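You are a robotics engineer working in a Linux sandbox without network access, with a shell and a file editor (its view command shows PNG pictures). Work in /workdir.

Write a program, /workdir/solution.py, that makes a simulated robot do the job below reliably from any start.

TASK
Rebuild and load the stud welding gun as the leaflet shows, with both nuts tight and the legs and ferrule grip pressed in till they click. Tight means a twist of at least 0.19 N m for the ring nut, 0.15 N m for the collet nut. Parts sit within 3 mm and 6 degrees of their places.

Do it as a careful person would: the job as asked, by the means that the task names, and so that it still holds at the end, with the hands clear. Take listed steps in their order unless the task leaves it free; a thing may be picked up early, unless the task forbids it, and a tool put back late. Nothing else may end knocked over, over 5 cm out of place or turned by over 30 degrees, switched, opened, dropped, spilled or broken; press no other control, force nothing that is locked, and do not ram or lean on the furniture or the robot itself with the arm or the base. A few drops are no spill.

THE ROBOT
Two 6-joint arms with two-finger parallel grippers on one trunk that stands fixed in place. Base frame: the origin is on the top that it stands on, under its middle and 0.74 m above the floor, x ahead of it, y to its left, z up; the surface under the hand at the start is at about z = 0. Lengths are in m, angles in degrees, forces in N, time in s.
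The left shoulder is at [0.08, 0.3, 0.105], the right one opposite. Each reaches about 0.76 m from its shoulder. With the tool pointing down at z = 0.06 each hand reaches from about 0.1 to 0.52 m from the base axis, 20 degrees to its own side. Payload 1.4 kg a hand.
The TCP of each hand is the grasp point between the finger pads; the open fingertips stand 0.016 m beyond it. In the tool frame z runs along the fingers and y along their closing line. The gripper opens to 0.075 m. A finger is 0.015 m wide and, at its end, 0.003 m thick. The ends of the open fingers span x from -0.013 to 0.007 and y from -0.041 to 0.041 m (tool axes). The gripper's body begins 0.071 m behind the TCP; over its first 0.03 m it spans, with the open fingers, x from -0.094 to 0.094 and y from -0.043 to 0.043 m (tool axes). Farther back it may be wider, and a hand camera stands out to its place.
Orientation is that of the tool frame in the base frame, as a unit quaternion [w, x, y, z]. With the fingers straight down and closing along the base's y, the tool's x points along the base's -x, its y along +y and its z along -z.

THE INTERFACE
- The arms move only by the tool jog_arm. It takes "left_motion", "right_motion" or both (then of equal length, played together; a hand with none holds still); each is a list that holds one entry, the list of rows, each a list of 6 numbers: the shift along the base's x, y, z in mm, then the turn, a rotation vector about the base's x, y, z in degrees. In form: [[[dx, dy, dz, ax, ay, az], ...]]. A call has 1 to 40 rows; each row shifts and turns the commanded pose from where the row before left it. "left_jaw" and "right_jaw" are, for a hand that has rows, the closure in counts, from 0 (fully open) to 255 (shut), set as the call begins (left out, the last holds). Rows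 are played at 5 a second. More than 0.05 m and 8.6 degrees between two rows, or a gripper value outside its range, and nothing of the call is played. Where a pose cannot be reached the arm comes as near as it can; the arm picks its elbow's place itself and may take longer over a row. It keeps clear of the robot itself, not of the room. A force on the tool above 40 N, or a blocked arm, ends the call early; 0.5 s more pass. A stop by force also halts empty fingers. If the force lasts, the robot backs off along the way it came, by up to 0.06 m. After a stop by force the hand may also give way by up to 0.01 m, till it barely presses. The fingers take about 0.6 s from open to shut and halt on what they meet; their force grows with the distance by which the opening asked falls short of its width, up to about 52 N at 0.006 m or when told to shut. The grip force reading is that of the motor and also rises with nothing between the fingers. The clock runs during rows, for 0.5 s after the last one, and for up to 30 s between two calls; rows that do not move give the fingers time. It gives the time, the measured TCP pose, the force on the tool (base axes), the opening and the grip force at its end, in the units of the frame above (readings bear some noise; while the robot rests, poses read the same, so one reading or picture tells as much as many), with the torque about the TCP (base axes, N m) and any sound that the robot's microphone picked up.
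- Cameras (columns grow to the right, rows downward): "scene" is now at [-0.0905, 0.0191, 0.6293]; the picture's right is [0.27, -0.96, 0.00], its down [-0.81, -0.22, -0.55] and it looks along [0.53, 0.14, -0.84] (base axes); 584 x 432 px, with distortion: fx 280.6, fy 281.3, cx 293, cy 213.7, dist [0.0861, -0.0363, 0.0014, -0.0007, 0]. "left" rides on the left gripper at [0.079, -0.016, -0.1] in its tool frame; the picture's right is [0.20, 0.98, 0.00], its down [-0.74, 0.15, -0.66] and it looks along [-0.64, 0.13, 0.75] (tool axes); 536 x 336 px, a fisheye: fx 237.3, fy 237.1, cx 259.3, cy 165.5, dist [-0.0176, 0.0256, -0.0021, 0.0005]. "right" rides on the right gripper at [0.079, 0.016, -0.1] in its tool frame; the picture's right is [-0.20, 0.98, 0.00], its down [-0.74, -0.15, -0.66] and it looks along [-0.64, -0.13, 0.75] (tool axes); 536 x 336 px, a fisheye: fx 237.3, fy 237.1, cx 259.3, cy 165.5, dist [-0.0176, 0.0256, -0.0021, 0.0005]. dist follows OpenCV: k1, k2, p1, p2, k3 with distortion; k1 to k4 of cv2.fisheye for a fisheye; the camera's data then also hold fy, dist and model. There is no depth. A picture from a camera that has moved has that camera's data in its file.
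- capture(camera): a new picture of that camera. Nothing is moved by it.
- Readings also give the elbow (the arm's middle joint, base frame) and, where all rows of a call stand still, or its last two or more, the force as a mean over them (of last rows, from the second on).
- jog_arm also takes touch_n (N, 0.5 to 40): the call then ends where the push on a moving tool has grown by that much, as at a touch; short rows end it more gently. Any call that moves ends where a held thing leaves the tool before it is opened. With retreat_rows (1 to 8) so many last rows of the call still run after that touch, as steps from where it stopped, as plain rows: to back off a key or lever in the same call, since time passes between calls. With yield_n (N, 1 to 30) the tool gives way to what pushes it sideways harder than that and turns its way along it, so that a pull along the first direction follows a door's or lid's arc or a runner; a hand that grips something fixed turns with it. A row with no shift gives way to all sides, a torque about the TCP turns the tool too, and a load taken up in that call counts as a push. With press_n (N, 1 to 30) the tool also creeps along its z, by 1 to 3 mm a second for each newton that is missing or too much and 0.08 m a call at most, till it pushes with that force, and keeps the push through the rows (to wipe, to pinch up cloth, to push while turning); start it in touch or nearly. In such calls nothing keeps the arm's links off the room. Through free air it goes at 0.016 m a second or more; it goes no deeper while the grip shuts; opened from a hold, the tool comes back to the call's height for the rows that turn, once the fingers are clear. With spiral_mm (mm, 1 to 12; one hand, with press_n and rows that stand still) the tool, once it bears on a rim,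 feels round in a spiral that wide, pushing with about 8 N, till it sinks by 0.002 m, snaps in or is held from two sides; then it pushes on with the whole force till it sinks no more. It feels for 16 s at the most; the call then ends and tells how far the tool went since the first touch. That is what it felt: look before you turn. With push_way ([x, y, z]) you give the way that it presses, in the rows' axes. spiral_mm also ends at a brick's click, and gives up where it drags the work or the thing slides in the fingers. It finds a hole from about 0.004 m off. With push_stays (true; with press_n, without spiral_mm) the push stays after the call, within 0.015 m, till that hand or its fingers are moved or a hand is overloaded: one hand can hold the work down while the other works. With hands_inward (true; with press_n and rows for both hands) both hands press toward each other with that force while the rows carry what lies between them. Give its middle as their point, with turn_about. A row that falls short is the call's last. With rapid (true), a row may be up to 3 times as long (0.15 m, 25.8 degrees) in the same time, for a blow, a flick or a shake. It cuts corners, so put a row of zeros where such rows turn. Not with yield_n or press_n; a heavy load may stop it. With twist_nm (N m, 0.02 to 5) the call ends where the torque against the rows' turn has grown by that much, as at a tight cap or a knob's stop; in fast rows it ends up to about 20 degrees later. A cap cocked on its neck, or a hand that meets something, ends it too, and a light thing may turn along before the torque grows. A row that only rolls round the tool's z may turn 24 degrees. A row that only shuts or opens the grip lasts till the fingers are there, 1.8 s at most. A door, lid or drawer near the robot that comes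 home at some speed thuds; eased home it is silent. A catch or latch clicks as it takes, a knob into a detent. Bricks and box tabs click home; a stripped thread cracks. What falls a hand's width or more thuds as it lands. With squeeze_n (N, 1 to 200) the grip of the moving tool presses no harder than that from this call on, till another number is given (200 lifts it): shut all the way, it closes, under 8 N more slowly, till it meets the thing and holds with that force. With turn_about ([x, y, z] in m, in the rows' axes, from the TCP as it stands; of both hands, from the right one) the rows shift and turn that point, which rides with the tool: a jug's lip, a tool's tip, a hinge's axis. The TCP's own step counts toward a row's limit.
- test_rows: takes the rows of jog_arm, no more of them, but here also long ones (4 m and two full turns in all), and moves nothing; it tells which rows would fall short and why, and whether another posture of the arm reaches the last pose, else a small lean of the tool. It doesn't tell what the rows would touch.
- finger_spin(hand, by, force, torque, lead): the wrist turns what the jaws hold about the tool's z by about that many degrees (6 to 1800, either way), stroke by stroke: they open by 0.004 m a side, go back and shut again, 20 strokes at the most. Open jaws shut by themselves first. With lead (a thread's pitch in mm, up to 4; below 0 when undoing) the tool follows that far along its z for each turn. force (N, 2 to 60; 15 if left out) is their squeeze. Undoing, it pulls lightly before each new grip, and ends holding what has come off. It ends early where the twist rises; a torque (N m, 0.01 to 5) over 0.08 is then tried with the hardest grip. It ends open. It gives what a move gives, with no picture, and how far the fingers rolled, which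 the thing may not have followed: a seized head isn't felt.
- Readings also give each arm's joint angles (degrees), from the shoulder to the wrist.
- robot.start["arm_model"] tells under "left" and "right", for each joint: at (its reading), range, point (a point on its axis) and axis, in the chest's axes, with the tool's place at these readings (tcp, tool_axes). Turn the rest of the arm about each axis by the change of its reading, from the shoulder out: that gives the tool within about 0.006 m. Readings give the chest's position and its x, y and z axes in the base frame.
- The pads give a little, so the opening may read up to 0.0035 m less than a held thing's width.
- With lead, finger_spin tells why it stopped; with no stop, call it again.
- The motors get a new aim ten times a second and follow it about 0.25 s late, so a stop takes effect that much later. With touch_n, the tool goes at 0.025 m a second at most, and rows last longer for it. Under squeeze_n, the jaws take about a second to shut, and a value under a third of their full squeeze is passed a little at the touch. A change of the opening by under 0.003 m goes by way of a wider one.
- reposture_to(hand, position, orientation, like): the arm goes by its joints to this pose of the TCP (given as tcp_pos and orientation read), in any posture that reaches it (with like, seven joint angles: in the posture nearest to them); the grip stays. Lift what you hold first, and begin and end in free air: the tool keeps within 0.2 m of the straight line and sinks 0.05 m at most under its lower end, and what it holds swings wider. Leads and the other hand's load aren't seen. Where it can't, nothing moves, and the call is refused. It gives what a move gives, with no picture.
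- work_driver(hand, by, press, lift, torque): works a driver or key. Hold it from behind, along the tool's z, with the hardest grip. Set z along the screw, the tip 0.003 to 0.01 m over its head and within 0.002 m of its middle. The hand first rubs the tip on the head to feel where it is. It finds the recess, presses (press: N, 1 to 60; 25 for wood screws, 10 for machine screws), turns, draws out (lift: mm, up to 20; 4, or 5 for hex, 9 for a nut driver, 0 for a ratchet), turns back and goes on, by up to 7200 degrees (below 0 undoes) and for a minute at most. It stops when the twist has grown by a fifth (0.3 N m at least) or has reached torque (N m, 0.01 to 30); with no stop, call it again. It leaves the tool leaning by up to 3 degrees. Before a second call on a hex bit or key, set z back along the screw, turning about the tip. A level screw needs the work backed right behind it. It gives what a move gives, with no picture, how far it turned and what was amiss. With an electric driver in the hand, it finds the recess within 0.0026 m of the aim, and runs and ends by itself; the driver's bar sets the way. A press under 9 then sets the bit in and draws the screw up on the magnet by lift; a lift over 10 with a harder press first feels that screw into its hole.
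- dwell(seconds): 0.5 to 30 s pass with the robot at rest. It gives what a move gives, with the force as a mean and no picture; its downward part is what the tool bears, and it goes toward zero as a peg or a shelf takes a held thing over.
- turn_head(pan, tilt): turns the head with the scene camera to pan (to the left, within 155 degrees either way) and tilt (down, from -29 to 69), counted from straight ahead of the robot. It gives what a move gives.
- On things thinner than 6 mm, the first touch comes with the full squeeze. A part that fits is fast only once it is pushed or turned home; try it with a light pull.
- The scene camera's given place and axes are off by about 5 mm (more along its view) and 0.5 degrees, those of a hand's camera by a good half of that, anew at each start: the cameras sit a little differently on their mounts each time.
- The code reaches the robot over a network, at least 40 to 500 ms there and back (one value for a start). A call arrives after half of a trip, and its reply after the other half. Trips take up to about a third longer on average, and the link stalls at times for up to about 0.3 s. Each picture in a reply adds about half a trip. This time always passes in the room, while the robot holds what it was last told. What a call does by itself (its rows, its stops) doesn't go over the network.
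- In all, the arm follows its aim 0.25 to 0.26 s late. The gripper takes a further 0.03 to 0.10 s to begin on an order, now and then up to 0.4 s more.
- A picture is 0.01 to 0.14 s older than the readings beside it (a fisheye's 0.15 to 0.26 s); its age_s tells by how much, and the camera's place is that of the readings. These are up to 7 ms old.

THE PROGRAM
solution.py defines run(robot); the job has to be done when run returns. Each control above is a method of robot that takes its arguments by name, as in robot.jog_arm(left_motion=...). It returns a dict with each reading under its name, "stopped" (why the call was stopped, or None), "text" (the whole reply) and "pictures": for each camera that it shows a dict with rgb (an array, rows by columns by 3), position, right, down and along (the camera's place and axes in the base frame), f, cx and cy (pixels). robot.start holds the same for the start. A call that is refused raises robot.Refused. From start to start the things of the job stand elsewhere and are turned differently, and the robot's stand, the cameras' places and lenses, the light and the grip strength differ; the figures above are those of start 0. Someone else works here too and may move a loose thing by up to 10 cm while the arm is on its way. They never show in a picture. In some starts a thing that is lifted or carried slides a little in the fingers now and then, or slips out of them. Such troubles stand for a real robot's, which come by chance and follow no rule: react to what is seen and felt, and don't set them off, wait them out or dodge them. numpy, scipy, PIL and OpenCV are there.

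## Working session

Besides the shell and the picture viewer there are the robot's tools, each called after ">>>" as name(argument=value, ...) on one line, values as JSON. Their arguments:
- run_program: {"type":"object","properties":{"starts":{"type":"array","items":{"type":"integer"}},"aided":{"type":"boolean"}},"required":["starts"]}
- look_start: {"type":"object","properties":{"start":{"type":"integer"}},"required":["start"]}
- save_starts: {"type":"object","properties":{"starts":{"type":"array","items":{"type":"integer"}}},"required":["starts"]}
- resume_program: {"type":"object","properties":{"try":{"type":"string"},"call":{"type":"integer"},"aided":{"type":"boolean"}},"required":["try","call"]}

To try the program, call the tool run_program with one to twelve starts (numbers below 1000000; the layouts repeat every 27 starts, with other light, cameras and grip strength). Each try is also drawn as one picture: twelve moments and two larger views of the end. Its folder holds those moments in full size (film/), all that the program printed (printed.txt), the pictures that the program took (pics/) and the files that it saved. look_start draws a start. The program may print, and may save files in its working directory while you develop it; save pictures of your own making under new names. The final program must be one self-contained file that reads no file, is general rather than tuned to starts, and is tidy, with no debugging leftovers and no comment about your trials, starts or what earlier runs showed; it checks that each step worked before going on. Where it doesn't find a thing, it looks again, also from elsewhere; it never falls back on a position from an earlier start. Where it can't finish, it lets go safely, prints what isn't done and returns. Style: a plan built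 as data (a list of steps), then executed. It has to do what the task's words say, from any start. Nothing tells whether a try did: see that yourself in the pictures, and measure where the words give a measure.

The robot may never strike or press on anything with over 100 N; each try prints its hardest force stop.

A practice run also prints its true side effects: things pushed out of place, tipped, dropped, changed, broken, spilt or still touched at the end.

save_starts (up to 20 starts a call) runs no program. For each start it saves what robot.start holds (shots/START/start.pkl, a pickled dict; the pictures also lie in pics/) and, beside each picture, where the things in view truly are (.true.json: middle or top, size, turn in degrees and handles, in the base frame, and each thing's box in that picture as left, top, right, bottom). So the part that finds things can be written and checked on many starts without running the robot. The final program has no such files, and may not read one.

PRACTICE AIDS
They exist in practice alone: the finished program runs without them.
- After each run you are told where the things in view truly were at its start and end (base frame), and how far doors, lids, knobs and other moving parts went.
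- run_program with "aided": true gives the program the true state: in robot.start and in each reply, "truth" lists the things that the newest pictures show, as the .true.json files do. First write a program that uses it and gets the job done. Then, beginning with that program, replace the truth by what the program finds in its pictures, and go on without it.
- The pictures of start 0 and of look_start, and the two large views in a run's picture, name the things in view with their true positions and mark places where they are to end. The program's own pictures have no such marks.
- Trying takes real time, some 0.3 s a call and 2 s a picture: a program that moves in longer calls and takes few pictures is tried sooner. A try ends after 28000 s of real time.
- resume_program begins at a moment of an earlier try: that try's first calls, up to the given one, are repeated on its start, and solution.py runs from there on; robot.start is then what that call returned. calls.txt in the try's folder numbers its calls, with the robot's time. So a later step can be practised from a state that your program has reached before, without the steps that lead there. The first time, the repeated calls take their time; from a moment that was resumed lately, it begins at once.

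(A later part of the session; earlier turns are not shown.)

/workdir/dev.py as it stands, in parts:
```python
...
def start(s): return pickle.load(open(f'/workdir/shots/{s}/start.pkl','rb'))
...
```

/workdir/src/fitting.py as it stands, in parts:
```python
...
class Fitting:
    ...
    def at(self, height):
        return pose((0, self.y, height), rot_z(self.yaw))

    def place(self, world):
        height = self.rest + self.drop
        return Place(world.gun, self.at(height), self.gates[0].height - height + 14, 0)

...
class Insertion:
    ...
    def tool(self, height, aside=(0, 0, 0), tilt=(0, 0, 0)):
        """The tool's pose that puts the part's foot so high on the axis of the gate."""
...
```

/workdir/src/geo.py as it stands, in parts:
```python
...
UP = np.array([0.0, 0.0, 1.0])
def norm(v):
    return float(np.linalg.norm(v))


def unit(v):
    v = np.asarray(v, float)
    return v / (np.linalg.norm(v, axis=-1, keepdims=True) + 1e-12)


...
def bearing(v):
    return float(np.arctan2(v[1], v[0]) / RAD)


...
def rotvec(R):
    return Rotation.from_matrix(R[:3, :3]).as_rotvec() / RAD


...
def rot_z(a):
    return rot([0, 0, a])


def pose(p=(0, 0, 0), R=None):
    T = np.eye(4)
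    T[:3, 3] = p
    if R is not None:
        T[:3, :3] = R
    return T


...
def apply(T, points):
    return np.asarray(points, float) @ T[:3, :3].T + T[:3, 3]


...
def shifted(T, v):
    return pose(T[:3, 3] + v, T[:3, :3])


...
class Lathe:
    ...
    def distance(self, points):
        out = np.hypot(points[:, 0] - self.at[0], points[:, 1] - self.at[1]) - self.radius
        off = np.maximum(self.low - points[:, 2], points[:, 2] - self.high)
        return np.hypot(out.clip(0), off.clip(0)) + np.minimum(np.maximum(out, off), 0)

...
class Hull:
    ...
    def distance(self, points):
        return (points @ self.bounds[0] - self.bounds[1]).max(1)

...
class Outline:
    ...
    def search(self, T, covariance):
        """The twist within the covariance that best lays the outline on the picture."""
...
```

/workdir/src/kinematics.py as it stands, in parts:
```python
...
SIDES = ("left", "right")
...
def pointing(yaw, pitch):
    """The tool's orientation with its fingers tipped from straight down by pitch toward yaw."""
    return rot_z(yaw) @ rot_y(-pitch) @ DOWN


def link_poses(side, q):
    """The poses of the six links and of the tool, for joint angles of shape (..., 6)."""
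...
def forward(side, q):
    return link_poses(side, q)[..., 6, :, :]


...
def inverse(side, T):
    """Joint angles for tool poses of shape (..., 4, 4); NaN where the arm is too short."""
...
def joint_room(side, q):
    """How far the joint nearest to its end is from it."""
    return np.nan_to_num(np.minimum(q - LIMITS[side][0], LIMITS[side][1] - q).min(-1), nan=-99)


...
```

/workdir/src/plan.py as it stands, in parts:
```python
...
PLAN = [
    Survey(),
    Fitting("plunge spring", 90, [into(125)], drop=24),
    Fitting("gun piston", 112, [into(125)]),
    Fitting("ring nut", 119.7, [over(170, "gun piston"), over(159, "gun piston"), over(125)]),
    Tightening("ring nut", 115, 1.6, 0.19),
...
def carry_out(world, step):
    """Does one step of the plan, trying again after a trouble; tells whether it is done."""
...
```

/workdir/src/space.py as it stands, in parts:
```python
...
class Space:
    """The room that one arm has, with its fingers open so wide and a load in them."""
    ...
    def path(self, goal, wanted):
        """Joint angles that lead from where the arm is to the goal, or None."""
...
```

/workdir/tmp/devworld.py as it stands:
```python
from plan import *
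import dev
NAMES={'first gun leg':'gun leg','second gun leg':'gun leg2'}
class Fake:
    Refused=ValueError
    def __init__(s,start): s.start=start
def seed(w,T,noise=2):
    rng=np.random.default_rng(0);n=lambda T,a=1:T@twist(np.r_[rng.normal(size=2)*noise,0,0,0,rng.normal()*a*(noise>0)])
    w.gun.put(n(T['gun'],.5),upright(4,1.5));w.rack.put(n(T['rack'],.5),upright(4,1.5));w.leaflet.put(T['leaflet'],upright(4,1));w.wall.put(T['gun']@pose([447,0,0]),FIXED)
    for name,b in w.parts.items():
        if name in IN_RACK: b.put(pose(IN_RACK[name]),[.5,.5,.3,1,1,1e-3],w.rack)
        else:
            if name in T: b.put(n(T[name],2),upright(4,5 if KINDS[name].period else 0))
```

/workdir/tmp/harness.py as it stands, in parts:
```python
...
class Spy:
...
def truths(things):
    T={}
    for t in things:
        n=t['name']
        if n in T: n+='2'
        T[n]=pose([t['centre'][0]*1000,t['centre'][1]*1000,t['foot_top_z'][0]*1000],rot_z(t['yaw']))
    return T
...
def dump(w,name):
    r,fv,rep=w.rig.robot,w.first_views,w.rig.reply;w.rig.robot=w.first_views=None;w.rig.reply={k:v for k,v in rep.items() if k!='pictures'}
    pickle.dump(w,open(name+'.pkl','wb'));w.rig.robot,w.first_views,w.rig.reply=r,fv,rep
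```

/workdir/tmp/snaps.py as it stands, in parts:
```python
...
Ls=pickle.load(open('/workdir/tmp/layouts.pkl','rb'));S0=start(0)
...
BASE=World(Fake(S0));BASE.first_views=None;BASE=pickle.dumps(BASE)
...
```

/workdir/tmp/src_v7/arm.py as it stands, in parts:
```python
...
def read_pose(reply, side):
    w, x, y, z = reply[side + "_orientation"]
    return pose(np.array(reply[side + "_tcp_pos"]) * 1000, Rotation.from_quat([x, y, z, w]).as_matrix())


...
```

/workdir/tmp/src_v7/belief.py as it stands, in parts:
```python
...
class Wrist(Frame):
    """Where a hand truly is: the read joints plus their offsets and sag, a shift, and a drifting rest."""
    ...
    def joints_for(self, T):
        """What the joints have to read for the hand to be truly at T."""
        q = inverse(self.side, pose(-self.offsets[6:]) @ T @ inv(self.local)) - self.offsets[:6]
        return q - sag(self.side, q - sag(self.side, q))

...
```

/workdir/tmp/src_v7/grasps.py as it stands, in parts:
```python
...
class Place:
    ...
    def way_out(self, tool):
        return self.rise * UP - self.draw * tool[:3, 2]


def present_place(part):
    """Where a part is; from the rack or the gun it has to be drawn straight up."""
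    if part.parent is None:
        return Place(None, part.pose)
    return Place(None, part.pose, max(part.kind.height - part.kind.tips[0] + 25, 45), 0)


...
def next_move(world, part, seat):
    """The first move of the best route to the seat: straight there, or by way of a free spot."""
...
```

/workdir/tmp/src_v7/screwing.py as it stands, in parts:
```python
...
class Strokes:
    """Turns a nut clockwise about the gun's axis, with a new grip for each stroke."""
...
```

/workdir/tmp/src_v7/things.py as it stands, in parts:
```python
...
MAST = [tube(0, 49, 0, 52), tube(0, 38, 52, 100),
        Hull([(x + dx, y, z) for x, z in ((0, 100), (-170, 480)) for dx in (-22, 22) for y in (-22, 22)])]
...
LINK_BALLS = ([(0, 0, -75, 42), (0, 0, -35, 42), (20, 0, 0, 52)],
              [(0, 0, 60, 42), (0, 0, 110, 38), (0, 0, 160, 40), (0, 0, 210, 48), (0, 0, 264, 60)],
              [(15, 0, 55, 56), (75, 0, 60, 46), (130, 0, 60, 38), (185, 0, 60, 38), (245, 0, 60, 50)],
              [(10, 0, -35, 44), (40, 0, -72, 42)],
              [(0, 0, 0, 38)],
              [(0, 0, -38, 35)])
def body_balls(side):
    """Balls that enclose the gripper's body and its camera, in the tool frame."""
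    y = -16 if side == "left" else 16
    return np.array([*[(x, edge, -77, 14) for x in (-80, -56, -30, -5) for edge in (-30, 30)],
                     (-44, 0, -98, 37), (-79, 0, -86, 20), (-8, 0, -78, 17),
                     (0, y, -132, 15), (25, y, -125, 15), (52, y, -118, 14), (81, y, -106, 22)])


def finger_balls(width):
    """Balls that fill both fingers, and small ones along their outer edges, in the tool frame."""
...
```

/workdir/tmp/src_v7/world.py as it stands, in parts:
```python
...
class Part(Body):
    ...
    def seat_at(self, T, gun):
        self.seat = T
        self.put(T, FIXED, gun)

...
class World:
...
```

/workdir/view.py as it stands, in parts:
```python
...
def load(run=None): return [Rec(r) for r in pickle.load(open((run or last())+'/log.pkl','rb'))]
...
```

View /workdir/runs/044_start318/film.png

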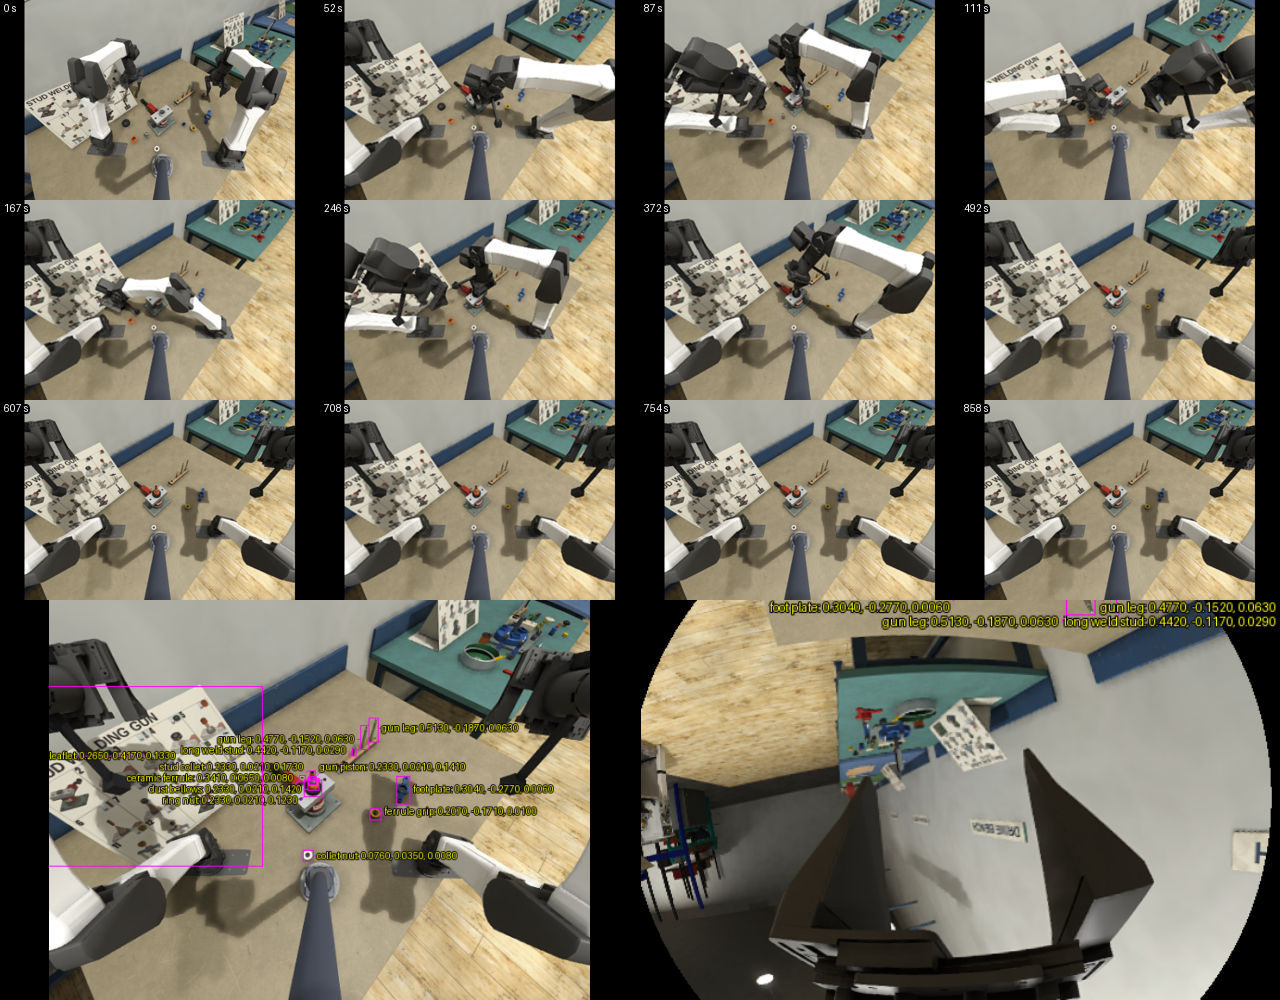

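```bash
cd /workdir; cat tmp/sol_dev.py; cat tmp/harness.py; cat tmp/tight.py; ls runs/044_start318 runs/043_start291
```

```text
import sys
sys.path[:0]=['/workdir/tmp']
from harness import *
import plan,search,travel as tv,builtins
_carry=plan.carry_out;W={}
def say(text):
    e=sys.exc_info()[1]
    if e is None: return print('\n'+text)
    w=W['w'];n=STATE['tag'];dump(w,'trouble%d'%STATE['calls'])
    fr=traceback.extract_tb(e.__traceback__)
    p=w.parts.get(n)
    print('\n  !! c%d i%d'%(STATE['calls'],len(LOG)-1),str(e).replace('the '+n+' ',''),'@',fr[-2].name,*([apply(p.pose,p.middle).round().astype(int),'t%d'%lean(p.pose),'true',brief(n)] if p else []),end='')
    if not isinstance(e,Trouble): print(traceback.format_exc()[-500:])
plan.print=say
def carry(w,step):
    W['w']=w;n=getattr(step,'name','survey');tag(n);print(' |%s t%d'%(n.split()[-1],STATE['t']),end='')
    try: return _carry(w,step)
    finally:
        if n=='survey': print(' c%d'%STATE['calls'],*[p.name+' MISSING' for p in w.parts.values() if not p.found],end='')
plan.carry_out=carry
@guarded
def run(robot): plan.run(Spy(robot))
import sys,pickle,traceback,time,os
sys.path[:0]=['/workdir','/workdir/src','/workdir/tmp']
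from devworld import *
import sight
np.set_printoptions(precision=2,suppress=True,linewidth=170)
LOG=[];STATE=dict(calls=0,tag='',truth=None,t=0)
class Spy:
    def __init__(s,robot): s._r=robot;s.Refused=robot.Refused;s.start=robot.start;STATE['truth']=robot.start.get('truth')
    def __getattr__(s,k):
        def f(**kw):
            STATE['calls']+=1;r=getattr(s._r,k)(**kw)
            if r.get('truth'): STATE['truth']=r['truth']
            STATE['t']=r.get('time_s',STATE['t'])
            extra={k:v for k,v in r.items() if not any(x in k for x in ('tcp_pos','orientation','_force','mean force','torque','_width','joint angles','elbow','chest','head pan','time_s','text','pictures','truth','stopped','joints allow','stops so far','taken','pictures taken'))}
            st=(r.get('stopped') or '').replace('; the commanded pose is now the measured one','').replace(' (the readings are from after the stop)','')
            if (extra and list(extra.values()) not in (['snap'],['thud'])) or (st and 'torque grew' not in st): print(' [!',STATE['calls'],st,*[str(v)[-75:-20] or v for v in extra.values()],end=']')
            return r
        return f
def hook(View):
    _init=View.__init__;_fit=View.fit;_find=View.find
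    def init(s,world,name,picture):
        _init(s,world,name,picture)
        s.rec=dict(jpg=cv2.imencode('.png',picture.rgb,[cv2.IMWRITE_PNG_COMPRESSION,1])[1],data=(picture.given,picture.f,picture.c,picture.k,picture.fisheye),cam=name,tag=STATE['tag'],call=STATE['calls'],fits=[],t=STATE['t'],truth=STATE['truth'],
            joints={k:a.joints for k,a in world.arms.items()},width={k:a.width for k,a in world.arms.items()},view=s);LOG.append(s.rec)
        if len(LOG)>1: freeze(LOG[-2])
        if len(LOG)>8: LOG[-4].pop('view',None)
    def fit(s,shape,predicted,doubt,covers,tint=None):
        f=_fit(s,shape,predicted,doubt,covers,tint)
        if f is not None: s.rec['fits'].append((getattr(s,'who','fingers'),f.trust,f.outline.project(f.pose)[0].astype(np.float32),untwist(inv(predicted)@f.pose),f.pose))
        s.who='fingers';freeze(s.rec,True);return f
    def find(s,body,*a,**k): s.who=body.name;return _find(s,body,*a,**k)
    View.__init__,View.fit,View.find=init,fit,find
def freeze(rec,keep=False):
    v=rec.get('view')
    if v is None: return
    if keep or 'camT' not in rec:
        rec['camT']=v.camera.pose;rec['mount']=v.camera.local;rec['poses']={b.name:b.pose for b in v.world.bodies if b.found};rec['wrists']={k:a.pose for k,a in v.world.arms.items()}
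        rec['parents']={b.name:getattr(b.parent,'side',getattr(b.parent,'name',None)) for b in v.world.bodies if b.found}
hook(sight.View)
MOVES=[]
_follow=Arm.follow
def follow(s,path,push=0,free=True,**o):
    q0,a0,path=s.joints,s.aim,np.array(path);b,f=s.bias.copy(),s.friction.copy();r=_follow(s,path,push,free,**o)
    MOVES.append(dict(side=s.side,q0=q0,a0=a0,path=path,q1=s.joints,a1=s.aim,push=push,free=free,done=r,bias=b,friction=f,tag=STATE['tag'],call=STATE['calls'],width=s.width));return r
Arm.follow=follow
def layout(robot):
    T=truths(robot.start['truth']);L=pickle.load(open('/workdir/tmp/layouts.pkl','rb'))
    return min(L.values(),key=lambda l:sum(norm(l[k][:2,3]-T[k][:2,3]) for k in T if k in l and 'leg' not in k))
def seeded(robot):
    w=World(Spy(robot));seed(w,layout(robot))
    for v in w.first_views.values():
        for b in (w.gun,w.rack): v.measure(b)
    return w
def truths(things):
    T={}
    for t in things:
        n=t['name']
        if n in T: n+='2'
        T[n]=pose([t['centre'][0]*1000,t['centre'][1]*1000,t['foot_top_z'][0]*1000],rot_z(t['yaw']))
    return T
def told(name):
    return [(t['centre'],t['foot_top_z'],t['tilt'],t['yaw']) for t in STATE['truth'] or [] if t['name'] in name]
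def checkpoint(w,name,extra=None):
    r=w.rig.robot;w.rig.robot=None;fv=w.first_views;w.first_views=None;rep=w.rig.reply;w.rig.reply={k:v for k,v in rep.items() if k!='pictures'}
    pickle.dump((w,STATE['calls'],extra),open(f'cp_{name}.pkl','wb'));w.rig.robot=r;w.first_views=fv;print('== checkpoint',name,'call',STATE['calls'],'t',STATE['t'])
def restore(robot,path):
    w,STATE['calls'],extra=pickle.load(open(path,'rb'));w.rig.robot=Spy(robot);return w,extra
def guarded(f):
    def run(robot):
        t=time.time()
        try: f(robot)
        except Exception: print(traceback.format_exc()[-1200:])
        for r in LOG: freeze(r);r.pop('view',None)
        pickle.dump(MOVES,open('moves.pkl','wb'));pickle.dump(LOG,open('log.pkl','wb'));print('real %.0f s cpu %.0f s'%(time.time()-t,time.process_time()))
    return run
def tag(t): STATE['tag']=t
import fitting,screwing,handling
def trace(cls,name,fmt):
    f=getattr(cls,name)
    def g(s,*a,**k):
        r=f(s,*a,**k);print(fmt(s,r,*a),end='');return r
    setattr(cls,name,g)
trace(Insertion,'go_straight',lambda s,r:' %g:%.0f'%(s.gate.height,s.height) if s.height>s.gate.height-1 else '')
trace(Insertion,'go_slanted',lambda s,r,*a:'/%.0f'%s.height)
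trace(Insertion,'go_down',lambda s,r:' d=%.1f%s'%(s.height,'c' if s.world.rig.clicked else ''))
trace(Strokes,'wrench',lambda s,r:' %d%s %.2f'%(s.turned,'' if r else ' no',s.world.rig.reply[s.arm.side+'_ft_torque'][2]))
_seen=fitting.seen_seated
def seen(world,part,seat,*a):
    r=_seen(world,part,seat,*a);d=untwist(inv(seat)@part.local)
    if not r or norm(d[:2])>1.8 or abs(d[2])>1.6: print(' seat',d.round(1)[:5] if part.found else None,end='')
    return r
fitting.seen_seated=screwing.seen_seated=seen
_hold=handling.check_hold
def hold(view,part):
    T=part.local;_hold(view,part);d=untwist(inv(contact(part))@inv(T)@part.local@contact(part))
    if norm(d[:3])>4 or norm(d[3:5])>8: print(' SLID',d.round().astype(int),end='')
handling.check_hold=fitting.check_hold=hold
def brief(name):
    return ' '.join('(%d,%d z%d-%d t%d y%d)'%(c[0]*1000,c[1]*1000,z[0]*1000,z[1]*1000,t,y) for c,z,t,y in told([name.replace('first ','').replace('second ','')]))

def dump(w,name):
    r,fv,rep=w.rig.robot,w.first_views,w.rig.reply;w.rig.robot=w.first_views=None;w.rig.reply={k:v for k,v in rep.items() if k!='pictures'}
    pickle.dump(w,open(name+'.pkl','wb'));w.rig.robot,w.first_views,w.rig.reply=r,fv,rep
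from snaps import *
import sys,time
def clearance(w,part,m):
    sp=Space(w,m.arm,m.width,ignore=[part],alone=True);way=present_place(part).way_out(m.tool)
    q=m.arm.wrist.joints_for(np.array([shifted(m.tool,s*way) for s in (0,.5,1)]));g=sp.gaps(q)
    return g[0,0],g[:,1:-2].min(),g[:,-2].min()/8
ids=[int(a) for a in sys.argv[1:]] or range(27)
for k in ids:
    w=pickle.loads(BASE);seed(w,Ls[k],0);out=[];t=time.time()
    for st in PLAN[1:]:
        if isinstance(st,Tightening): continue
        part=w.parts[st.name]
        try:
            m=next_move(w,part,st.place(w));c=clearance(w,part,m)
            if c[0]<5 or c[1]<9 or m.cost>45: out.append('%s %s c%.0f f%.1f r%.1f j%.0f w%.0f roll%.0f%s'%(st.name.split()[-1],m.arm.side[0],m.cost,*c,m.width-part.kind.width,np.degrees(np.arcsin(m.tool[2,1])),'' if m.place.frame else ' via'))
        except Trouble as e: out.append(st.name+' NONE')
        part.seat_at(st.at(st.rest),w.gun)
    print(k,'%.0fs'%(time.time()-t),' | '.join(out),flush=True)
runs/043_start291:
calls.txt
film
film.png
log.pkl
moves.pkl
pics
printed.txt
solution.py
trouble477.pkl
trouble571.pkl

runs/044_start318:
calls.txt
film
film.png
pics
printed.txt
solution.py
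```

```bash
cd /workdir; cat tmp/snaps.py; cat runs/043_start291/printed.txt; cat > tmp/q11.py <<'EOF'
from snaps import *
for k in range(27):
    L=Ls[k]
    near=[(n,T[:2,3].round().astype(int).tolist()) for n,T in L.items() if norm(T[:2,3])<135]
    print(k,near)
EOF
./py tmp/q11.py; head -c 1500 runs/044_start318/calls.txt; grep -n "" runs/044_start318/calls.txt | sed -n '268,316p' | cut -c1-110
```

```text
from dev import *
from devworld import *
Ls=pickle.load(open('/workdir/tmp/layouts.pkl','rb'));S0=start(0)
def picture(png,data):
    g,f,c,k,fe=data;return Picture(dict(right=g[:3,0],down=g[:3,1],along=g[:3,2],position=g[:3,3]/1000,rgb=cv2.imdecode(png,1),f=f[0],fy=f[1],cx=c[0],cy=c[1],dist=k[:5 if not fe else 4],model='fisheye' if fe else None))
BASE=World(Fake(S0));BASE.first_views=None;BASE=pickle.dumps(BASE)
def replay(snap,fresh=False,colours=None):
    c,st,png,data=snap;belief,cams,bodies,arms=pickle.loads(st);w=pickle.loads(BASE);p=picture(png,data);w.table_colours={} if colours is None else colours
    if fresh:
        w.head.local=p.given
        for k,(wr,q,wd) in arms.items(): a=w.arms[k];a.joints=a.wrist.joints=q;a.width=wd
    else:
        w.belief,w.cameras,w.bodies=belief,cams,bodies;w.gun,w.rack,w.leaflet,w.wall=bodies[:4];w.fixtures=bodies[:7];w.parts={b.name:b for b in bodies[7:]};w.head=cams['scene'].parent
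        for k,(wr,q,wd) in arms.items(): a=w.arms[k];a.wrist=wr;a.joints=q;a.width=wd
    for b in w.parts.values(): b.kind=KINDS[b.name]
    return w,View(w,c,p)
def runs(pre='033'): return [(int(d.split('start')[1]),pickle.load(open(d+'/snaps.pkl','rb'))) for d in sorted(glob.glob('/workdir/runs/%s*'%pre))]
def err(b,T): d=untwist(inv(T)@b.pose);return '%s(%.0f,%.0f,%.1f)'%('' if b.found else 'NO',d[0],d[1],d[5])
 |survey t0 c15 |spring t58 SLID [-1  0 -2  0 -8  0] d=114.5 |piston t95 d=110.6 |nut t131 d=119.4 |nut t193 619 no 0.05 1078 0.48 |bellows t329 170:169 d=131.9 |collet t388 d=154.0 |nut t425 SLID [ 3  0 -3  0 10  0] 170:169/159 d=159.3 |nut t505 1086 0.49 |stud t650 d=174.1 |leg t698 114:116/104 d=90.2c |leg t755 114:115/114/115 114:115/115/114 114:115
  !! c477 i140 does not go in @ run [265 -13 183] t0 true (201,54 z90-208 t0 y25) (266,-10 z124-242 t4 y45) 114:115/103 d=90.0c |plate t881 d=194.9 |grip t933 205:206 d=196.1c |ferrule t972
  !! c571 i171 is not where it was @ take [340  62   8] t0 true (341,65 z0-16 t0 y-24) d=207.2
The gun is rebuilt and loaded.
real 904 s cpu 159 s
0 []
1 []
2 []
3 []
4 []
5 []
6 []
7 []
8 [('ring nut', [132, 27])]
9 []
10 []
11 []
12 []
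13 []
14 []
15 []
16 []
17 []
18 []
19 []
20 []
21 [('collet nut', [76, 35])]
22 [('foot plate', [125, 15])]
23 []
24 []
25 []
26 []
1 3.8 s jog_arm
2 7.0 s jog_arm
3 8.2 s turn_head
4 8.2 s capture
5 22.7 s turn_head
6 26.4 s jog_arm
7 26.4 s capture
8 31.1 s jog_arm
9 31.2 s capture
10 39.1 s jog_arm
11 44.0 s jog_arm
12 44.0 s capture
13 52.2 s jog_arm
14 52.2 s capture
15 57.8 s jog_arm
16 57.9 s capture
17 65.2 s jog_arm
18 69.1 s jog_arm
19 69.1 s capture
20 72.4 s jog_arm
21 72.4 s capture
22 74.3 s jog_arm
23 75.5 s jog_arm
24 75.5 s capture
25 77.2 s jog_arm
26 78.1 s jog_arm
27 79.9 s jog_arm
28 82.3 s jog_arm
29 82.3 s capture
30 86.8 s jog_arm
31 86.9 s capture
32 87.6 s capture
33 89.6 s jog_arm
34 89.7 s capture
35 90.3 s capture
36 91.6 s jog_arm
37 92.5 s jog_arm
38 94.1 s jog_arm
39 95.5 s jog_arm
40 96.4 s jog_arm
41 97.6 s jog_arm
42 99.4 s jog_arm
43 103.6 s jog_arm
44 104.8 s jog_arm
45 108.6 s jog_arm
46 108.7 s capture
47 111.4 s jog_arm
48 111.5 s capture
49 113.1 s jog_arm
50 115.2 s jog_arm
51 115.3 s capture
52 117.0 s jog_arm
53 118.7 s jog_arm
54 121.1 s jog_arm
55 121.2 s capture
56 125.2 s jog_arm
57 125.3 s capture
58 126.1 s capture
59 127.8 s jog_arm
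60 127.9 s capture
61 128.5 s capture
62 130.0 s jog_arm
63 130.9 s jog_arm
64 132.5 s jog_arm
65 133.9 s jog_arm
66 134.9 s jog_arm
67 136.0 s jog_arm
68 137.8 s jog_arm
69 137.8 s capture
70 138.6 s capture
71 145.0 s jog_arm
72 146.4 s jog_arm
73 151.2 s jog_arm
74 157.8 s jog_arm
75 157.9 s capture
76 160.3 s jog_arm
77 160.3 s capture
78 161.6 s jog_arm
79 163.2 s jog_arm
80 163.2 s capture
81 164.7 s jog_arm
82 165.6 s j268:268 616.9 s jog_arm
269:269 616.9 s capture
270:270 634.0 s jog_arm
271:271 635.1 s jog_arm
272:272 639.2 s jog_arm
273:273 639.3 s capture
274:274 643.9 s jog_arm
275:275 643.9 s capture
276:276 651.3 s jog_arm
277:277 656.5 s jog_arm
278:278 656.6 s capture
279:279 661.0 s jog_arm
280:280 661.1 s capture
281:281 669.2 s jog_arm
282:282 669.3 s capture
283:283 680.3 s jog_arm
284:284 680.4 s capture
285:285 698.8 s jog_arm
286:286 699.8 s jog_arm
287:287 708.4 s jog_arm
288:288 709.6 s jog_arm
289:289 709.8 s capture
290:290 720.4 s jog_arm
291:291 720.4 s capture
292:292 739.8 s jog_arm
293:293 740.8 s jog_arm
294:294 751.0 s jog_arm
295:295 752.2 s jog_arm
296:296 753.4 s jog_arm
297:297 753.5 s capture
298:298 764.0 s jog_arm
299:299 764.0 s capture
300:300 784.0 s jog_arm
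301:301 785.0 s jog_arm
302:302 789.1 s jog_arm
303:303 789.2 s capture
304:304 793.5 s jog_arm
305:305 793.6 s capture
306:306 800.9 s jog_arm
307:307 806.1 s jog_arm
308:308 806.2 s capture
309:309 810.7 s jog_arm
310:310 810.8 s capture
311:311 818.9 s jog_arm
312:312 819.1 s capture
313:313 830.2 s jog_arm
314:314 830.2 s capture
315:315 856.9 s jog_arm
316:316 858.1 s jog_arm
```

```bash
cd /workdir; cat devworld.py 2>/dev/null | head -60 || cat tmp/devworld.py; ls tmp/*.py | tr '\n' ' '; grep -n "test_rows" -l tmp/*.py *.py
```

```text
tmp/alltruth.py tmp/ba1.py tmp/built.py tmp/cmp.py tmp/col0.py tmp/devworld.py tmp/drops.py tmp/dt.py tmp/e1.py tmp/e2.py tmp/e3.py tmp/e4.py tmp/e5.py tmp/e6.py tmp/ed.py tmp/err1.py tmp/err2.py tmp/exp.py tmp/f2.py tmp/fing.py tmp/firsts.py tmp/foot.py tmp/fr.py tmp/fr2.py tmp/fx.py tmp/gun0.py tmp/harness.py tmp/kin0.py tmp/mont.py tmp/plans.py tmp/q.py tmp/q1.py tmp/q10.py tmp/q11.py tmp/q12.py tmp/q13.py tmp/q14.py tmp/q15.py tmp/q16.py tmp/q17.py tmp/q18.py tmp/q2.py tmp/q3.py tmp/q4.py tmp/q5.py tmp/q6.py tmp/q7.py tmp/q8.py tmp/q9.py tmp/reach.py tmp/sag.py tmp/selfc.py tmp/selfc2.py tmp/show.py tmp/snaps.py tmp/sol_dev.py tmp/sol_dev_keep.py tmp/sol_drop.py tmp/sol_inj.py tmp/sol_inj_now.py tmp/solution_038.py tmp/solution_044.py tmp/sp.py tmp/sp2.py tmp/stops.py tmp/sum.py tmp/t.py tmp/t2.py tmp/tight.py tmp/top.py tmp/zoom.py 
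```

```bash
cd /workdir; ./py tmp/tight.py 21 20 22 8 16
```

```text
21 17s nut l c30 f3.8 r12.4 j32 w8 roll5
20 31s spring l c50 f3.4 r-0.4 j47 w6 roll0
22 10s 
8 12s 
16 13s ferrule l c42 f12.7 r5.1 j49 w12 roll0
```

```bash
cd /workdir; cat tmp/devworld.py; cat tmp/selfc2.py | head -50; cat tmp/stops.py; grep -h "out of reach\|itself\|mast\|fall" runs/*/printed.txt | cut -c1-250 | sort | uniq -c | sort -rn | head -20
```

```text
from plan import *
import dev
NAMES={'first gun leg':'gun leg','second gun leg':'gun leg2'}
class Fake:
    Refused=ValueError
    def __init__(s,start): s.start=start
def seed(w,T,noise=2):
    rng=np.random.default_rng(0);n=lambda T,a=1:T@twist(np.r_[rng.normal(size=2)*noise,0,0,0,rng.normal()*a*(noise>0)])
    w.gun.put(n(T['gun'],.5),upright(4,1.5));w.rack.put(n(T['rack'],.5),upright(4,1.5));w.leaflet.put(T['leaflet'],upright(4,1));w.wall.put(T['gun']@pose([447,0,0]),FIXED)
    for name,b in w.parts.items():
        if name in IN_RACK: b.put(pose(IN_RACK[name]),[.5,.5,.3,1,1,1e-3],w.rack)
        else:
            if name in T: b.put(n(T[name],2),upright(4,5 if KINDS[name].period else 0))
from things import *
import pickle,re,collections
np.set_printoptions(precision=0,suppress=True,linewidth=170)
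out=pickle.load(open('runs/025_start1/self.pkl','rb'))
def balls(side,q):
    P=link_poses(side,q);B=[np.array(b,float) for b in LINK_BALLS]+[hand_balls(side,75)]
    B=[np.c_[apply(P[i],b[:,:3]),b[:,3]] for i,b in enumerate(B)]
    return dict(upper=np.concatenate(B[:2]),fore=B[2],wrist=np.concatenate(B[3:6]),body=B[6][:6],cam=B[6][6:9],fing=B[6][9:])
def gap(a,b): return (np.linalg.norm(a[:,None,:3]-b[:,:3],axis=2)-a[:,None,3]-b[:,3]).min()
res=collections.defaultdict(list)
for qs,qr,ar,t in out:
    m=re.search(r'\(row (\d+): the arm would meet the other',t);O=balls('right',qr)
    if m and int(m[1])>1:
        B=balls('left',qs[int(m[1])-2]);g={(a,b):gap(B[a],O[b]) for a in B for b in O};k=min(g,key=g.get);res[tuple(sorted(k))].append(g[k])
for k,v in res.items(): print(k,np.sort(v))
from dev import *
from devworld import *
for d in sorted(glob.glob('runs/%s*'%sys.argv[1])):
    try: M=pickle.load(open(d+'/moves.pkl','rb'));L=load(d)
    except Exception as e: continue
    w=World(Fake(start(0)))
    for m in M:
        if m['free'] and not m['done']:
            e=m['path'][-1]-m['q1'];r=[r for r in L if r['call']<=m['call']][-1];side=m['side']
            off=r['wrists'][side][:3,3]-forward(side,r['joints'][side])[:3,3]
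            print(d[5:],m['call'],side,m['tag'][:10],'q',m['q1'].round(),'miss',e.round(1),'n',len(m['path']),'bias',m['bias'].round(1),'tcp',forward(side,m['q1'])[:3,3].round())
      1 right hand out of reach, approached as far as the arm can: row 4 (row 4: joint 4 at its end (1 is at the shoulder); short by 0.015 m and 0.0 degrees)
      1 [ 316.1 -295.   170.3] [ 0.   -0.23  0.23] [ 0.65  8.17 -4.24 -2.51  0.53 -0.71] None {'right hand out of reach, approached as far as the arm can': 'row 4 (row 4: joint 4 at its end (1 is at the shoulder); short by 0.015 m and 0.0 degrees)'}
      1 [ 316.  -295.4  169.8] [ 0.12 -0.23  0.11] [ 0.59  8.17 -4.12 -2.59  0.49 -0.7 ] None {'right hand out of reach, approached as far as the arm can': 'row 5 (row 5: joint 4 at its end (1 is at the shoulder); short by 0.014 m and 0.0 degrees)'}
      1 [ 315.9 -295.6  171.5] [ 0.11 -0.23 -0.  ] [ 0.53  8.11 -4.48 -2.29  0.52 -0.7 ] None {'right hand out of reach, approached as far as the arm can': 'row 1 (row 1: joint 4 at its end (1 is at the shoulder); short by 0.005 m and 0.0 degrees)'}
      1 [ 315.9 -295.5  172. ] [ 0.11 -0.46 -0.  ] [ 0.54  7.91 -4.4  -2.41  0.53 -0.71] None {'right hand out of reach, approached as far as the arm can': 'row 1 (row 1: joint 4 at its end (1 is at the shoulder); short by 0.005 m and 0.0 degrees)'}
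      1 [ 315.6 -295.7  170.4] [ 0.11 -0.11 -0.  ] [ 0.51  8.09 -4.18 -2.47  0.51 -0.7 ] None {'right hand out of reach, approached as far as the arm can': 'row 1 (row 1: joint 4 at its end (1 is at the shoulder); short by 0.014 m and 0.0 degrees)'}
      1 [ 21.  43. 103.  58. 169.  19.  99.  25.] left hand would fall short: row 8, 9, 10, 11, 12, 13, 14, 15, 16, 17, 18, 19, 20, 21, 22, 23, 24, 25, 26, 27, 28, 29, 30, 31, 32 (row 8: the arm would meet the other arm; short by 0.006 m and 0.0 degrees; no 
      1 [ 14.  -1.  36.  40. 184.  21. 341.  16.] left hand would fall short: row 7, 8, 9, 10, 11, 12, 13, 14, 15, 16, 17, 18, 19, 20, 21, 22, 23, 24, 25, 26, 27, 28, 29, 30, 31, 32 (row 7: the arm would meet the other arm; short by 0.015 m and 2.0 degrees; 
      1   ! 3 pictures  {'right hand out of reach, approached as far as the arm can': 'row 2 (row 2: the arm would meet the other arm; short by 0.011 m and 1.0 degrees)'}
```

```bash
cd /workdir; cat > solution.py <<'EOF'
import sys
sys.path[:0]=['/workdir/tmp']
from harness import *
def run(robot):
    rng=np.random.default_rng(0);out=[]
    T0={s:read_pose(robot.start,s) for s in SIDES}
    def row(a,b): return [*map(float,b[:3,3]-a[:3,3]),*map(float,rotvec(b[:3,:3]@a[:3,:3].T))]
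    while len(out)<260:
        s=SIDES[rng.integers(2)];sg=1 if s=='left' else -1
        b=sg*rng.uniform(-20,90);e=rot_z(b)[:,0];z=rng.choice([12,12,25,45,90])
        R=pointing(rng.uniform(0,360),rng.uniform(-15,60))
        P=[pose(e*r+z*UP,R) for r in np.linspace(170,56,39)]
        q=inverse(s,np.array(P))
        if joint_room(s,q).min()<3: continue
        q0=inverse(s,T0[s]);hi=inverse(s,shifted(P[0],60*UP))
        if not joint_room(s,hi)>3: continue
        P=P[::2]
        pre=[forward(s,q0+(hi-q0)*t) for t in np.linspace(0,1,19)[1:]]
        allp=[T0[s]]+pre+P
        rows=[row(a,b) for a,b in zip(allp,allp[1:])]
        try: r=robot.test_rows(**{s+'_motion':[rows]});t=r['text']
        except Exception as ex: t='REF '+str(ex)
        out.append((s,np.array(allp[1:]),t))
    pickle.dump(out,open('mast.pkl','wb'))
    for o in out[:4]: print(o[2][-260:])
EOF
```

```text
(no output)
```

>>> run_program(starts=[21], aided=true)

```text
start 21: the program ran to its end; ended at 44 s after 260 calls; force stops 0; side effects: none; picture: runs/045_start21/film.png
truly, at the start (base frame, m): plunge spring middle [0.231, -0.118, 0.011], turned -104.0 degrees; gun piston middle [0.139, 0.098, 0.029], turned 101.0 degrees; dust bellows middle [0.114, 0.169, 0.011], turned -106.0 degrees; stud collet middle [0.477, -0.272, 0.019], turned 139.0 degrees; long weld stud middle [0.442, -0.117, 0.029], turned -45.0 degrees; foot plate middle [0.304, -0.277, 0.006], turned 157.0 degrees; ceramic ferrule middle [0.341, 0.065, 0.008], turned -24.0 degrees; ring nut middle [0.208, 0.245, 0.008], turned 174.0 degrees; collet nut middle [0.076, 0.035, 0.008], turned 146.0 degrees; gun leg middle [0.477, -0.152, 0.063], turned -45.0 degrees; gun leg middle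 [0.513, -0.187, 0.063], turned -45.0 degrees; ferrule grip middle [0.207, -0.171, 0.01], turned 74.0 degrees; leaflet middle [0.265, 0.417, 0.133], turned -42.0 degrees
truly, at the end (base frame, m): plunge spring middle [0.231, -0.118, 0.011], turned -104.0 degrees; gun piston middle [0.139, 0.098, 0.029], turned 101.0 degrees; dust bellows middle [0.114, 0.169, 0.011], turned -106.0 degrees; stud collet middle [0.477, -0.272, 0.019], turned 139.0 degrees; long weld stud middle [0.442, -0.117, 0.029], turned -45.0 degrees; foot plate middle [0.304, -0.277, 0.006], turned 157.0 degrees; ceramic ferrule middle [0.341, 0.065, 0.008], turned -24.0 degrees; ring nut middle [0.208, 0.245, 0.008], turned 174.0 degrees; collet nut middle [0.076, 0.035, 0.008], turned 146.0 degrees; gun leg middle [0.477, -0.152, 0.063], turned -45.0 degrees; gun leg middle [0.513, -0.187, 0.063], turned -45.0 degrees; ferrule grip middle [0.207, -0.171, 0.01], turned 74.0 degrees; leaflet middle [0.265, 0.417, 0.133], turned -42.0 degrees
right hand would fall short: row 37, 38 (row 37: the arm would meet the robot's body; short by 0.008 m and 0.0 degrees; no clear posture reaches the last pose from here; it does with the tool turned by [28.0, 7.0, -7.0] degrees about the base axes)
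left hand would fall short: row 19, 20, 37, 38 (row 19: the arm would meet the robot's body; short by 0.006 m and 0.0 degrees; no clear posture reaches the last pose from here; it does with the tool turned by [-18.0, -14.0, 19.0] degrees about the base axes)
left hand would fall short: row 31, 32, 33, 34, 35, 36, 37, 38 (row 31: the arm would meet the robot's body; short by 0.008 m and 0.0 degrees; no clear posture reaches the last pose from here)
left hand would fall short: row 32, 33, 34, 35, 36, 37, 38 (row 32: the arm would meet the robot's body; short by 0.005 m and 0.0 degrees; no clear posture reaches the last pose from here)
```

```bash
cd /workdir; cat > tmp/q19.py <<'EOF'
from things import *
import pickle,re
np.set_printoptions(precision=0,suppress=True,linewidth=170)
out=pickle.load(open('runs/045_start21/mast.pkl','rb'))
def groups(side,T):
    q=inverse(side,T);P=link_poses(side,q);B=[np.array(b,float) for b in LINK_BALLS]+[body_balls(side)[:11],body_balls(side)[11:],finger_balls(75)]
    B=[np.c_[apply(P[min(i,6)],b[:,:3]),b[:,3]] for i,b in enumerate(B)]
    return dict(upper=B[1],fore=B[2],wrist=np.concatenate(B[3:6]),body=B[6],cam=B[7],fing=B[8])
def gaps(side,T):
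    G=groups(side,T);return {k:[(s.distance(b[:,:3])-b[:,3]).min() for s in MAST] for k,b in G.items()}
res=[]
for s,P,t in out:
    m=re.search(r'short: row ([\d, ]+) \(row (\d+): (.*?); short by ([\d.]+)',t)
    if not m: 
        g=gaps(s,P[-1]);print('free',{k:np.round(min(v)) for k,v in g.items() if min(v)<25});continue
    rows=[int(x) for x in m[1].split(',')]
    if rows[-1]!=len(P): continue
    r=rows[-1]
    while r-1 in rows: r-=1
    if r<22 or "robot's body" not in m[3] or r!=int(m[2]): continue
    # limiting pose: short by
    e=unit(P[-1][:3,3]-P[-2][:3,3]);T=shifted(P[r-1],-e*float(m[4])*1000)
    g=gaps(s,T);k=min(g,key=lambda k:min(g[k]));res.append((k,int(np.argmin(g[k])),min(g[k]),bearing(T[:3,3])*(1 if s=='left' else -1),T[2,3]))
import collections
D=collections.defaultdict(list)
for r in res: D[r[:2]].append(r[2:])
for k,v in sorted(D.items()): v=np.array(v);print(k,len(v),np.sort(v[:,0]))
EOF
./py tmp/q19.py
```

```text
free {'fing': np.float64(3.0)}
free {'body': np.float64(11.0), 'cam': np.float64(-5.0), 'fing': np.float64(0.0)}
free {'body': np.float64(14.0), 'fing': np.float64(6.0)}
free {'body': np.float64(14.0), 'fing': np.float64(2.0)}
free {'body': np.float64(24.0), 'cam': np.float64(-15.0), 'fing': np.float64(1.0)}
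free {'body': np.float64(14.0), 'fing': np.float64(7.0)}
free {'body': np.float64(-1.0), 'fing': np.float64(-2.0)}
free {'wrist': np.float64(15.0), 'body': np.float64(-0.0), 'cam': np.float64(-5.0), 'fing': np.float64(-11.0)}
('body', 1) 9 [-9. -9. -7. -7. -6. -6. -5. -4. -1.]
('body', 2) 8 [-10.  -7.  -3.  -2.  -2.  -0.  -0.   2.]
('cam', 0) 2 [-3. -2.]
('cam', 1) 8 [-16. -13. -13. -11. -11.  -8.  -6.  -3.]
('cam', 2) 17 [-14. -14. -13. -11. -11. -11. -10.  -9.  -9.  -8.  -8.  -7.  -4.  -3.  -2.   1.   1.]
('fing', 0) 52 [-2. -0.  1.  1.  2.  2.  3.  3.  3.  3.  3.  4.  4.  4.  4.  4.  4.  4.  4.  4.  4.  4.  5.  5.  5.  5.  5.  5.  5.  5.  5.  5.  6.  6.  6.  6.  6.  6.  6.  7.  7.  7.
  7.  7.  7.  7.  8.  8.  8.  9.  9. 11.]
('fing', 1) 57 [-8. -7. -6. -6. -6. -6. -6. -6. -6. -6. -5. -5. -5. -5. -5. -5. -5. -4. -4. -4. -4. -4. -4. -3. -3. -2. -2. -2. -1. -1. -1. -0. -0.  0.  0.  0.  0.  1.  1.  1.  1.  1.
  2.  2.  2.  2.  2.  2.  2.  2.  2.  2.  2.  3.  3.  4.  6.]
('fing', 2) 9 [-8. -3. -2. -1. -0.  2.  5.  9. 10.]
('wrist', 2) 2 [ 4. 15.]
```

```bash
cd /workdir; cat > tmp/tight2.py <<'EOF'
from snaps import *
import sys,time
def clearance(w,part,m):
    sp=Space(w,m.arm,m.width,ignore=[part],alone=True);way=present_place(part).way_out(m.tool)
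    q=m.arm.wrist.joints_for(np.array([shifted(m.tool,s*way) for s in (0,.5,1)]));g=sp.gaps(q)
    return g[0,0],g[:,1:-2].min(),g[:,-2].min()/8
N=int(sys.argv[1]);only=sys.argv[2].split(',') if sys.argv[2]!='all' else None
ids=[int(a) for a in sys.argv[3:]] or range(27)
for k in ids:
  for d in range(N):
    rng=np.random.default_rng(100*k+d)
    w=pickle.loads(BASE);seed(w,Ls[k],0);out=[];t=time.time()
    for a in w.arms.values(): a.wrist.offsets=rng.normal(size=9)*Wrist.OFFSETS
    for st in PLAN[1:]:
        if isinstance(st,Tightening):
            if only is None:
                try: Strokes(w,w.parts[st.name],st)
                except Trouble: out.append(st.name+' NOTURN')
            continue
        part=w.parts[st.name]
        if only is None or st.name in only:
          try:
            m=next_move(w,part,st.place(w));c=clearance(w,part,m)
            if only or c[0]<3 or c[1]<4 or m.cost>55: out.append('%s %s c%.0f f%.1f r%.1f j%.0f w%.0f roll%.0f%s'%(st.name.split()[-1],m.arm.side[0],m.cost,*c,m.width-part.kind.width,np.degrees(np.arcsin(m.tool[2,1])),'' if m.place.frame else ' via'))
          except Trouble as e: out.append(st.name+' NONE')
        part.seat_at(st.at(st.rest),w.gun)
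    if out: print(k,d,' | '.join(out),flush=True)
EOF
./py tmp/tight2.py 8 "collet nut" 21
```

```text
21 0 nut l c30 f3.8 r12.4 j33 w8 roll5
21 1 nut l c30 f3.8 r12.4 j33 w8 roll5
21 2 nut l c30 f3.8 r12.4 j31 w8 roll5
21 3 nut l c30 f3.8 r12.4 j33 w8 roll5
21 4 nut l c30 f3.8 r12.4 j31 w8 roll5
21 5 nut l c30 f3.8 r12.4 j28 w8 roll5
21 6 nut l c30 f3.8 r12.4 j30 w8 roll5
21 7 nut l c30 f3.8 r12.4 j27 w8 roll5
```

```bash
cd /workdir; cat > solution.py <<'EOF'
import sys
sys.path[:0]=['/workdir/tmp']
from harness import *
import plan
@guarded
def run(robot):
    w=plan.World(Spy(robot));plan.carry_out(w,plan.PLAN[0])
    T=truths(robot.start['truth'])
    for n,p in w.parts.items():
        if n in T: print(n,p.found,(p.position-T[n][:3,3]).round(1))
    print(w.gun.position,[a.wrist.offsets for a in w.arms.values()])
    dump(w,'w')
EOF
```

```text
(no output)
```

>>> run_program(starts=[318], aided=true)

```text
start 318: the program ran to its end; ended at 75 s after 22 calls; force stops 0; side effects: none; picture: runs/046_start318/film.png
truly, at the start (base frame, m): plunge spring middle [0.231, -0.118, 0.011], turned -104.0 degrees; gun piston middle [0.139, 0.098, 0.029], turned 101.0 degrees; dust bellows middle [0.114, 0.169, 0.011], turned -106.0 degrees; stud collet middle [0.477, -0.272, 0.019], turned 139.0 degrees; long weld stud middle [0.442, -0.117, 0.029], turned -45.0 degrees; foot plate middle [0.304, -0.277, 0.006], turned 157.0 degrees; ceramic ferrule middle [0.341, 0.065, 0.008], turned -24.0 degrees; ring nut middle [0.208, 0.245, 0.008], turned 174.0 degrees; collet nut middle [0.076, 0.035, 0.008], turned 146.0 degrees; gun leg middle [0.477, -0.152, 0.063], turned -45.0 degrees; gun leg middle [0.513, -0.187, 0.063], turned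 -45.0 degrees; ferrule grip middle [0.207, -0.171, 0.01], turned 74.0 degrees; leaflet middle [0.265, 0.417, 0.133], turned -42.0 degrees
truly, at the end (base frame, m): plunge spring middle [0.231, -0.118, 0.011], turned -104.0 degrees; gun piston middle [0.139, 0.098, 0.029], turned 101.0 degrees; dust bellows middle [0.114, 0.169, 0.011], turned -106.0 degrees; stud collet middle [0.477, -0.272, 0.019], turned 139.0 degrees; long weld stud middle [0.442, -0.117, 0.029], turned -45.0 degrees; foot plate middle [0.304, -0.277, 0.006], turned 157.0 degrees; ceramic ferrule middle [0.341, 0.065, 0.008], turned -24.0 degrees; ring nut middle [0.208, 0.245, 0.008], turned 174.0 degrees; collet nut middle [0.076, 0.035, 0.008], turned 146.0 degrees; gun leg middle [0.477, -0.152, 0.063], turned -45.0 degrees; gun leg middle [0.513, -0.187, 0.063], turned -45.0 degrees; ferrule grip middle [0.207, -0.171, 0.01], turned 74.0 degrees; leaflet middle [0.265, 0.417, 0.133], turned -42.0 degrees
plunge spring True [-8.9 -2.6 -0.1]
gun piston True [-6.2 -1.2  0. ]
ring nut True [-6.8 -2.5  0. ]
dust bellows True [-7.1 -1.4 -0. ]
stud collet True [-11.9  -3.3   0.2]
collet nut True [-8.3 -1.4 -0.2]
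long weld stud True [-9.1 -4.6 -0.1]
foot plate True [-11.   -3.7  -0.1]
ferrule grip True [-9.7 -2.8 -0. ]
ceramic ferrule True [-6.9 -8.2 -0. ]
[225.27  18.13   0.55] [array([  0.36,  -0.74,  -0.44,  -3.12,  -0.26,  -1.83, -21.06,  -6.13,   0.26]), array([ 0.24, -0.01,  0.2 ,  0.04, -0.88, -1.76, -6.09, -3.49,  3.02])]
real 56 s cpu 21 s
```

```bash
cd /workdir; cat tmp/show.py | head -30; cat tmp/mont.py; ls runs/044_start318/pics | tail -12; python3 - <<'EOF'
import json,glob,numpy as np
for f in sorted(glob.glob('/workdir/runs/044_start318/pics/*.json')):
    d=json.load(open(f))
    if 'position' not in d: continue
    p=np.array(d['position']);v=np.array([0,0,.03])-p;a=np.degrees(np.arccos(v@np.array(d['along'])/np.linalg.norm(v)))
    if a<32 and 'scene' not in f: print(f[-18:],p,round(a))
EOF
```

```text
import sys
from dev import *
def pic(r):
    p=Picture.__new__(Picture);p.rgb=r['rgb'];p.fisheye=r['data'][4];return p
def full(r):
    g,f,c,k,fe=r['data'];return Picture(dict(right=g[:3,0],down=g[:3,1],along=g[:3,2],position=g[:3,3]/1000,rgb=r['rgb'],f=f[0],fy=f[1],cx=c[0],cy=c[1],dist=k[:5 if not fe else 4],model='fisheye' if fe else None))
def show(L,idx,cols=3,half=(100,75),out=600,dots=True,centre=None,path='/workdir/tmp/a.png'):
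    ims=[]
    for i in idx:
        r=L[i];pts=[f[2] for f in r['fits'] if f[0]!='fingers'] if dots else []
        if r['cam']=='scene': im=overlay(pic(r),pts,centre=(292,216),half=(292,292*half[1]/half[0]),out=out,gain=1.3)
        else: im=overlay(pic(r),pts,centre=centre or (268,135),half=half,out=out,gain=1.3)
        ims.append(im)
    sheet(ims,cols,path,labels=['%d %s %s'%(i,L[i]['cam'],L[i]['tag']) for i in idx])
def table(L,idx=None):
    for i in idx or range(len(L)):
        r=L[i];print(i,r['cam'],r['tag'],r['call'],' '.join('%s:%.2f%s'%(f[0].split()[-1][:6],f[1],np.round(f[3],1).tolist() if f[0]!='fingers' and '-v' in sys.argv else '') for f in r['fits']))
if __name__=='__main__':
    a=[x for x in sys.argv[1:] if x[0]!='-'];run=glob.glob('/workdir/runs/%s*'%a[0])[0] if a and a[0]!='last' else None;L=load(run)
    idx=[j for x in a[1:] for j in (range(int(x.split(':')[0]),min(len(L),int(x.split(':')[1]))) if ':' in x else [int(x)])]
    if '-t' in sys.argv or not idx: table(L,idx)
    if idx: show(L,idx,dots='-n' not in sys.argv,**(dict(half=(260,165),out=620,centre=(260,166)) if '-w' in sys.argv else {}))
import sys,cv2,numpy as np
run=sys.argv[1];ims=[]
import glob
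for n in sys.argv[2:]:
    f=glob.glob(f'/workdir/runs/{run}/pics/{int(n):03d}_*.png')[0];im=cv2.imread(f)
    if 'scene' not in f: im=im[::-1,::-1]
    im=cv2.resize(im,(670,420));cv2.putText(im,n,(5,20),0,0.7,(0,255,0),2);ims.append(im)
if len(ims)%2: ims.append(ims[0]*0)
cv2.imwrite('/workdir/tmp/a.png',np.vstack([np.hstack(ims[i:i+2]) for i in range(0,len(ims),2)]))
345_left.json
345_left.png
348_left.json
348_left.png
351_right.json
351_right.png
353_right.json
353_right.png
355_scene.json
355_scene.png
357_left.json
357_left.png
pics/059_left.json [0.1724 0.243  0.1562] 24
pics/062_left.json [0.1721 0.2342 0.1352] 24
pics/065_left.json [0.17   0.2232 0.1116] 26
pics/070_left.json [0.1735 0.2382 0.1465] 24
ics/144_right.json [0.3172 0.004  0.2354] 16
ics/151_right.json [0.3174 0.0019 0.233 ] 15
ics/159_right.json [0.3175 0.0034 0.2321] 15
ics/166_right.json [0.3178 0.0039 0.2326] 16
ics/174_right.json [0.3175 0.0058 0.2302] 16
ics/189_right.json [ 0.3447 -0.0131  0.2395] 21
```

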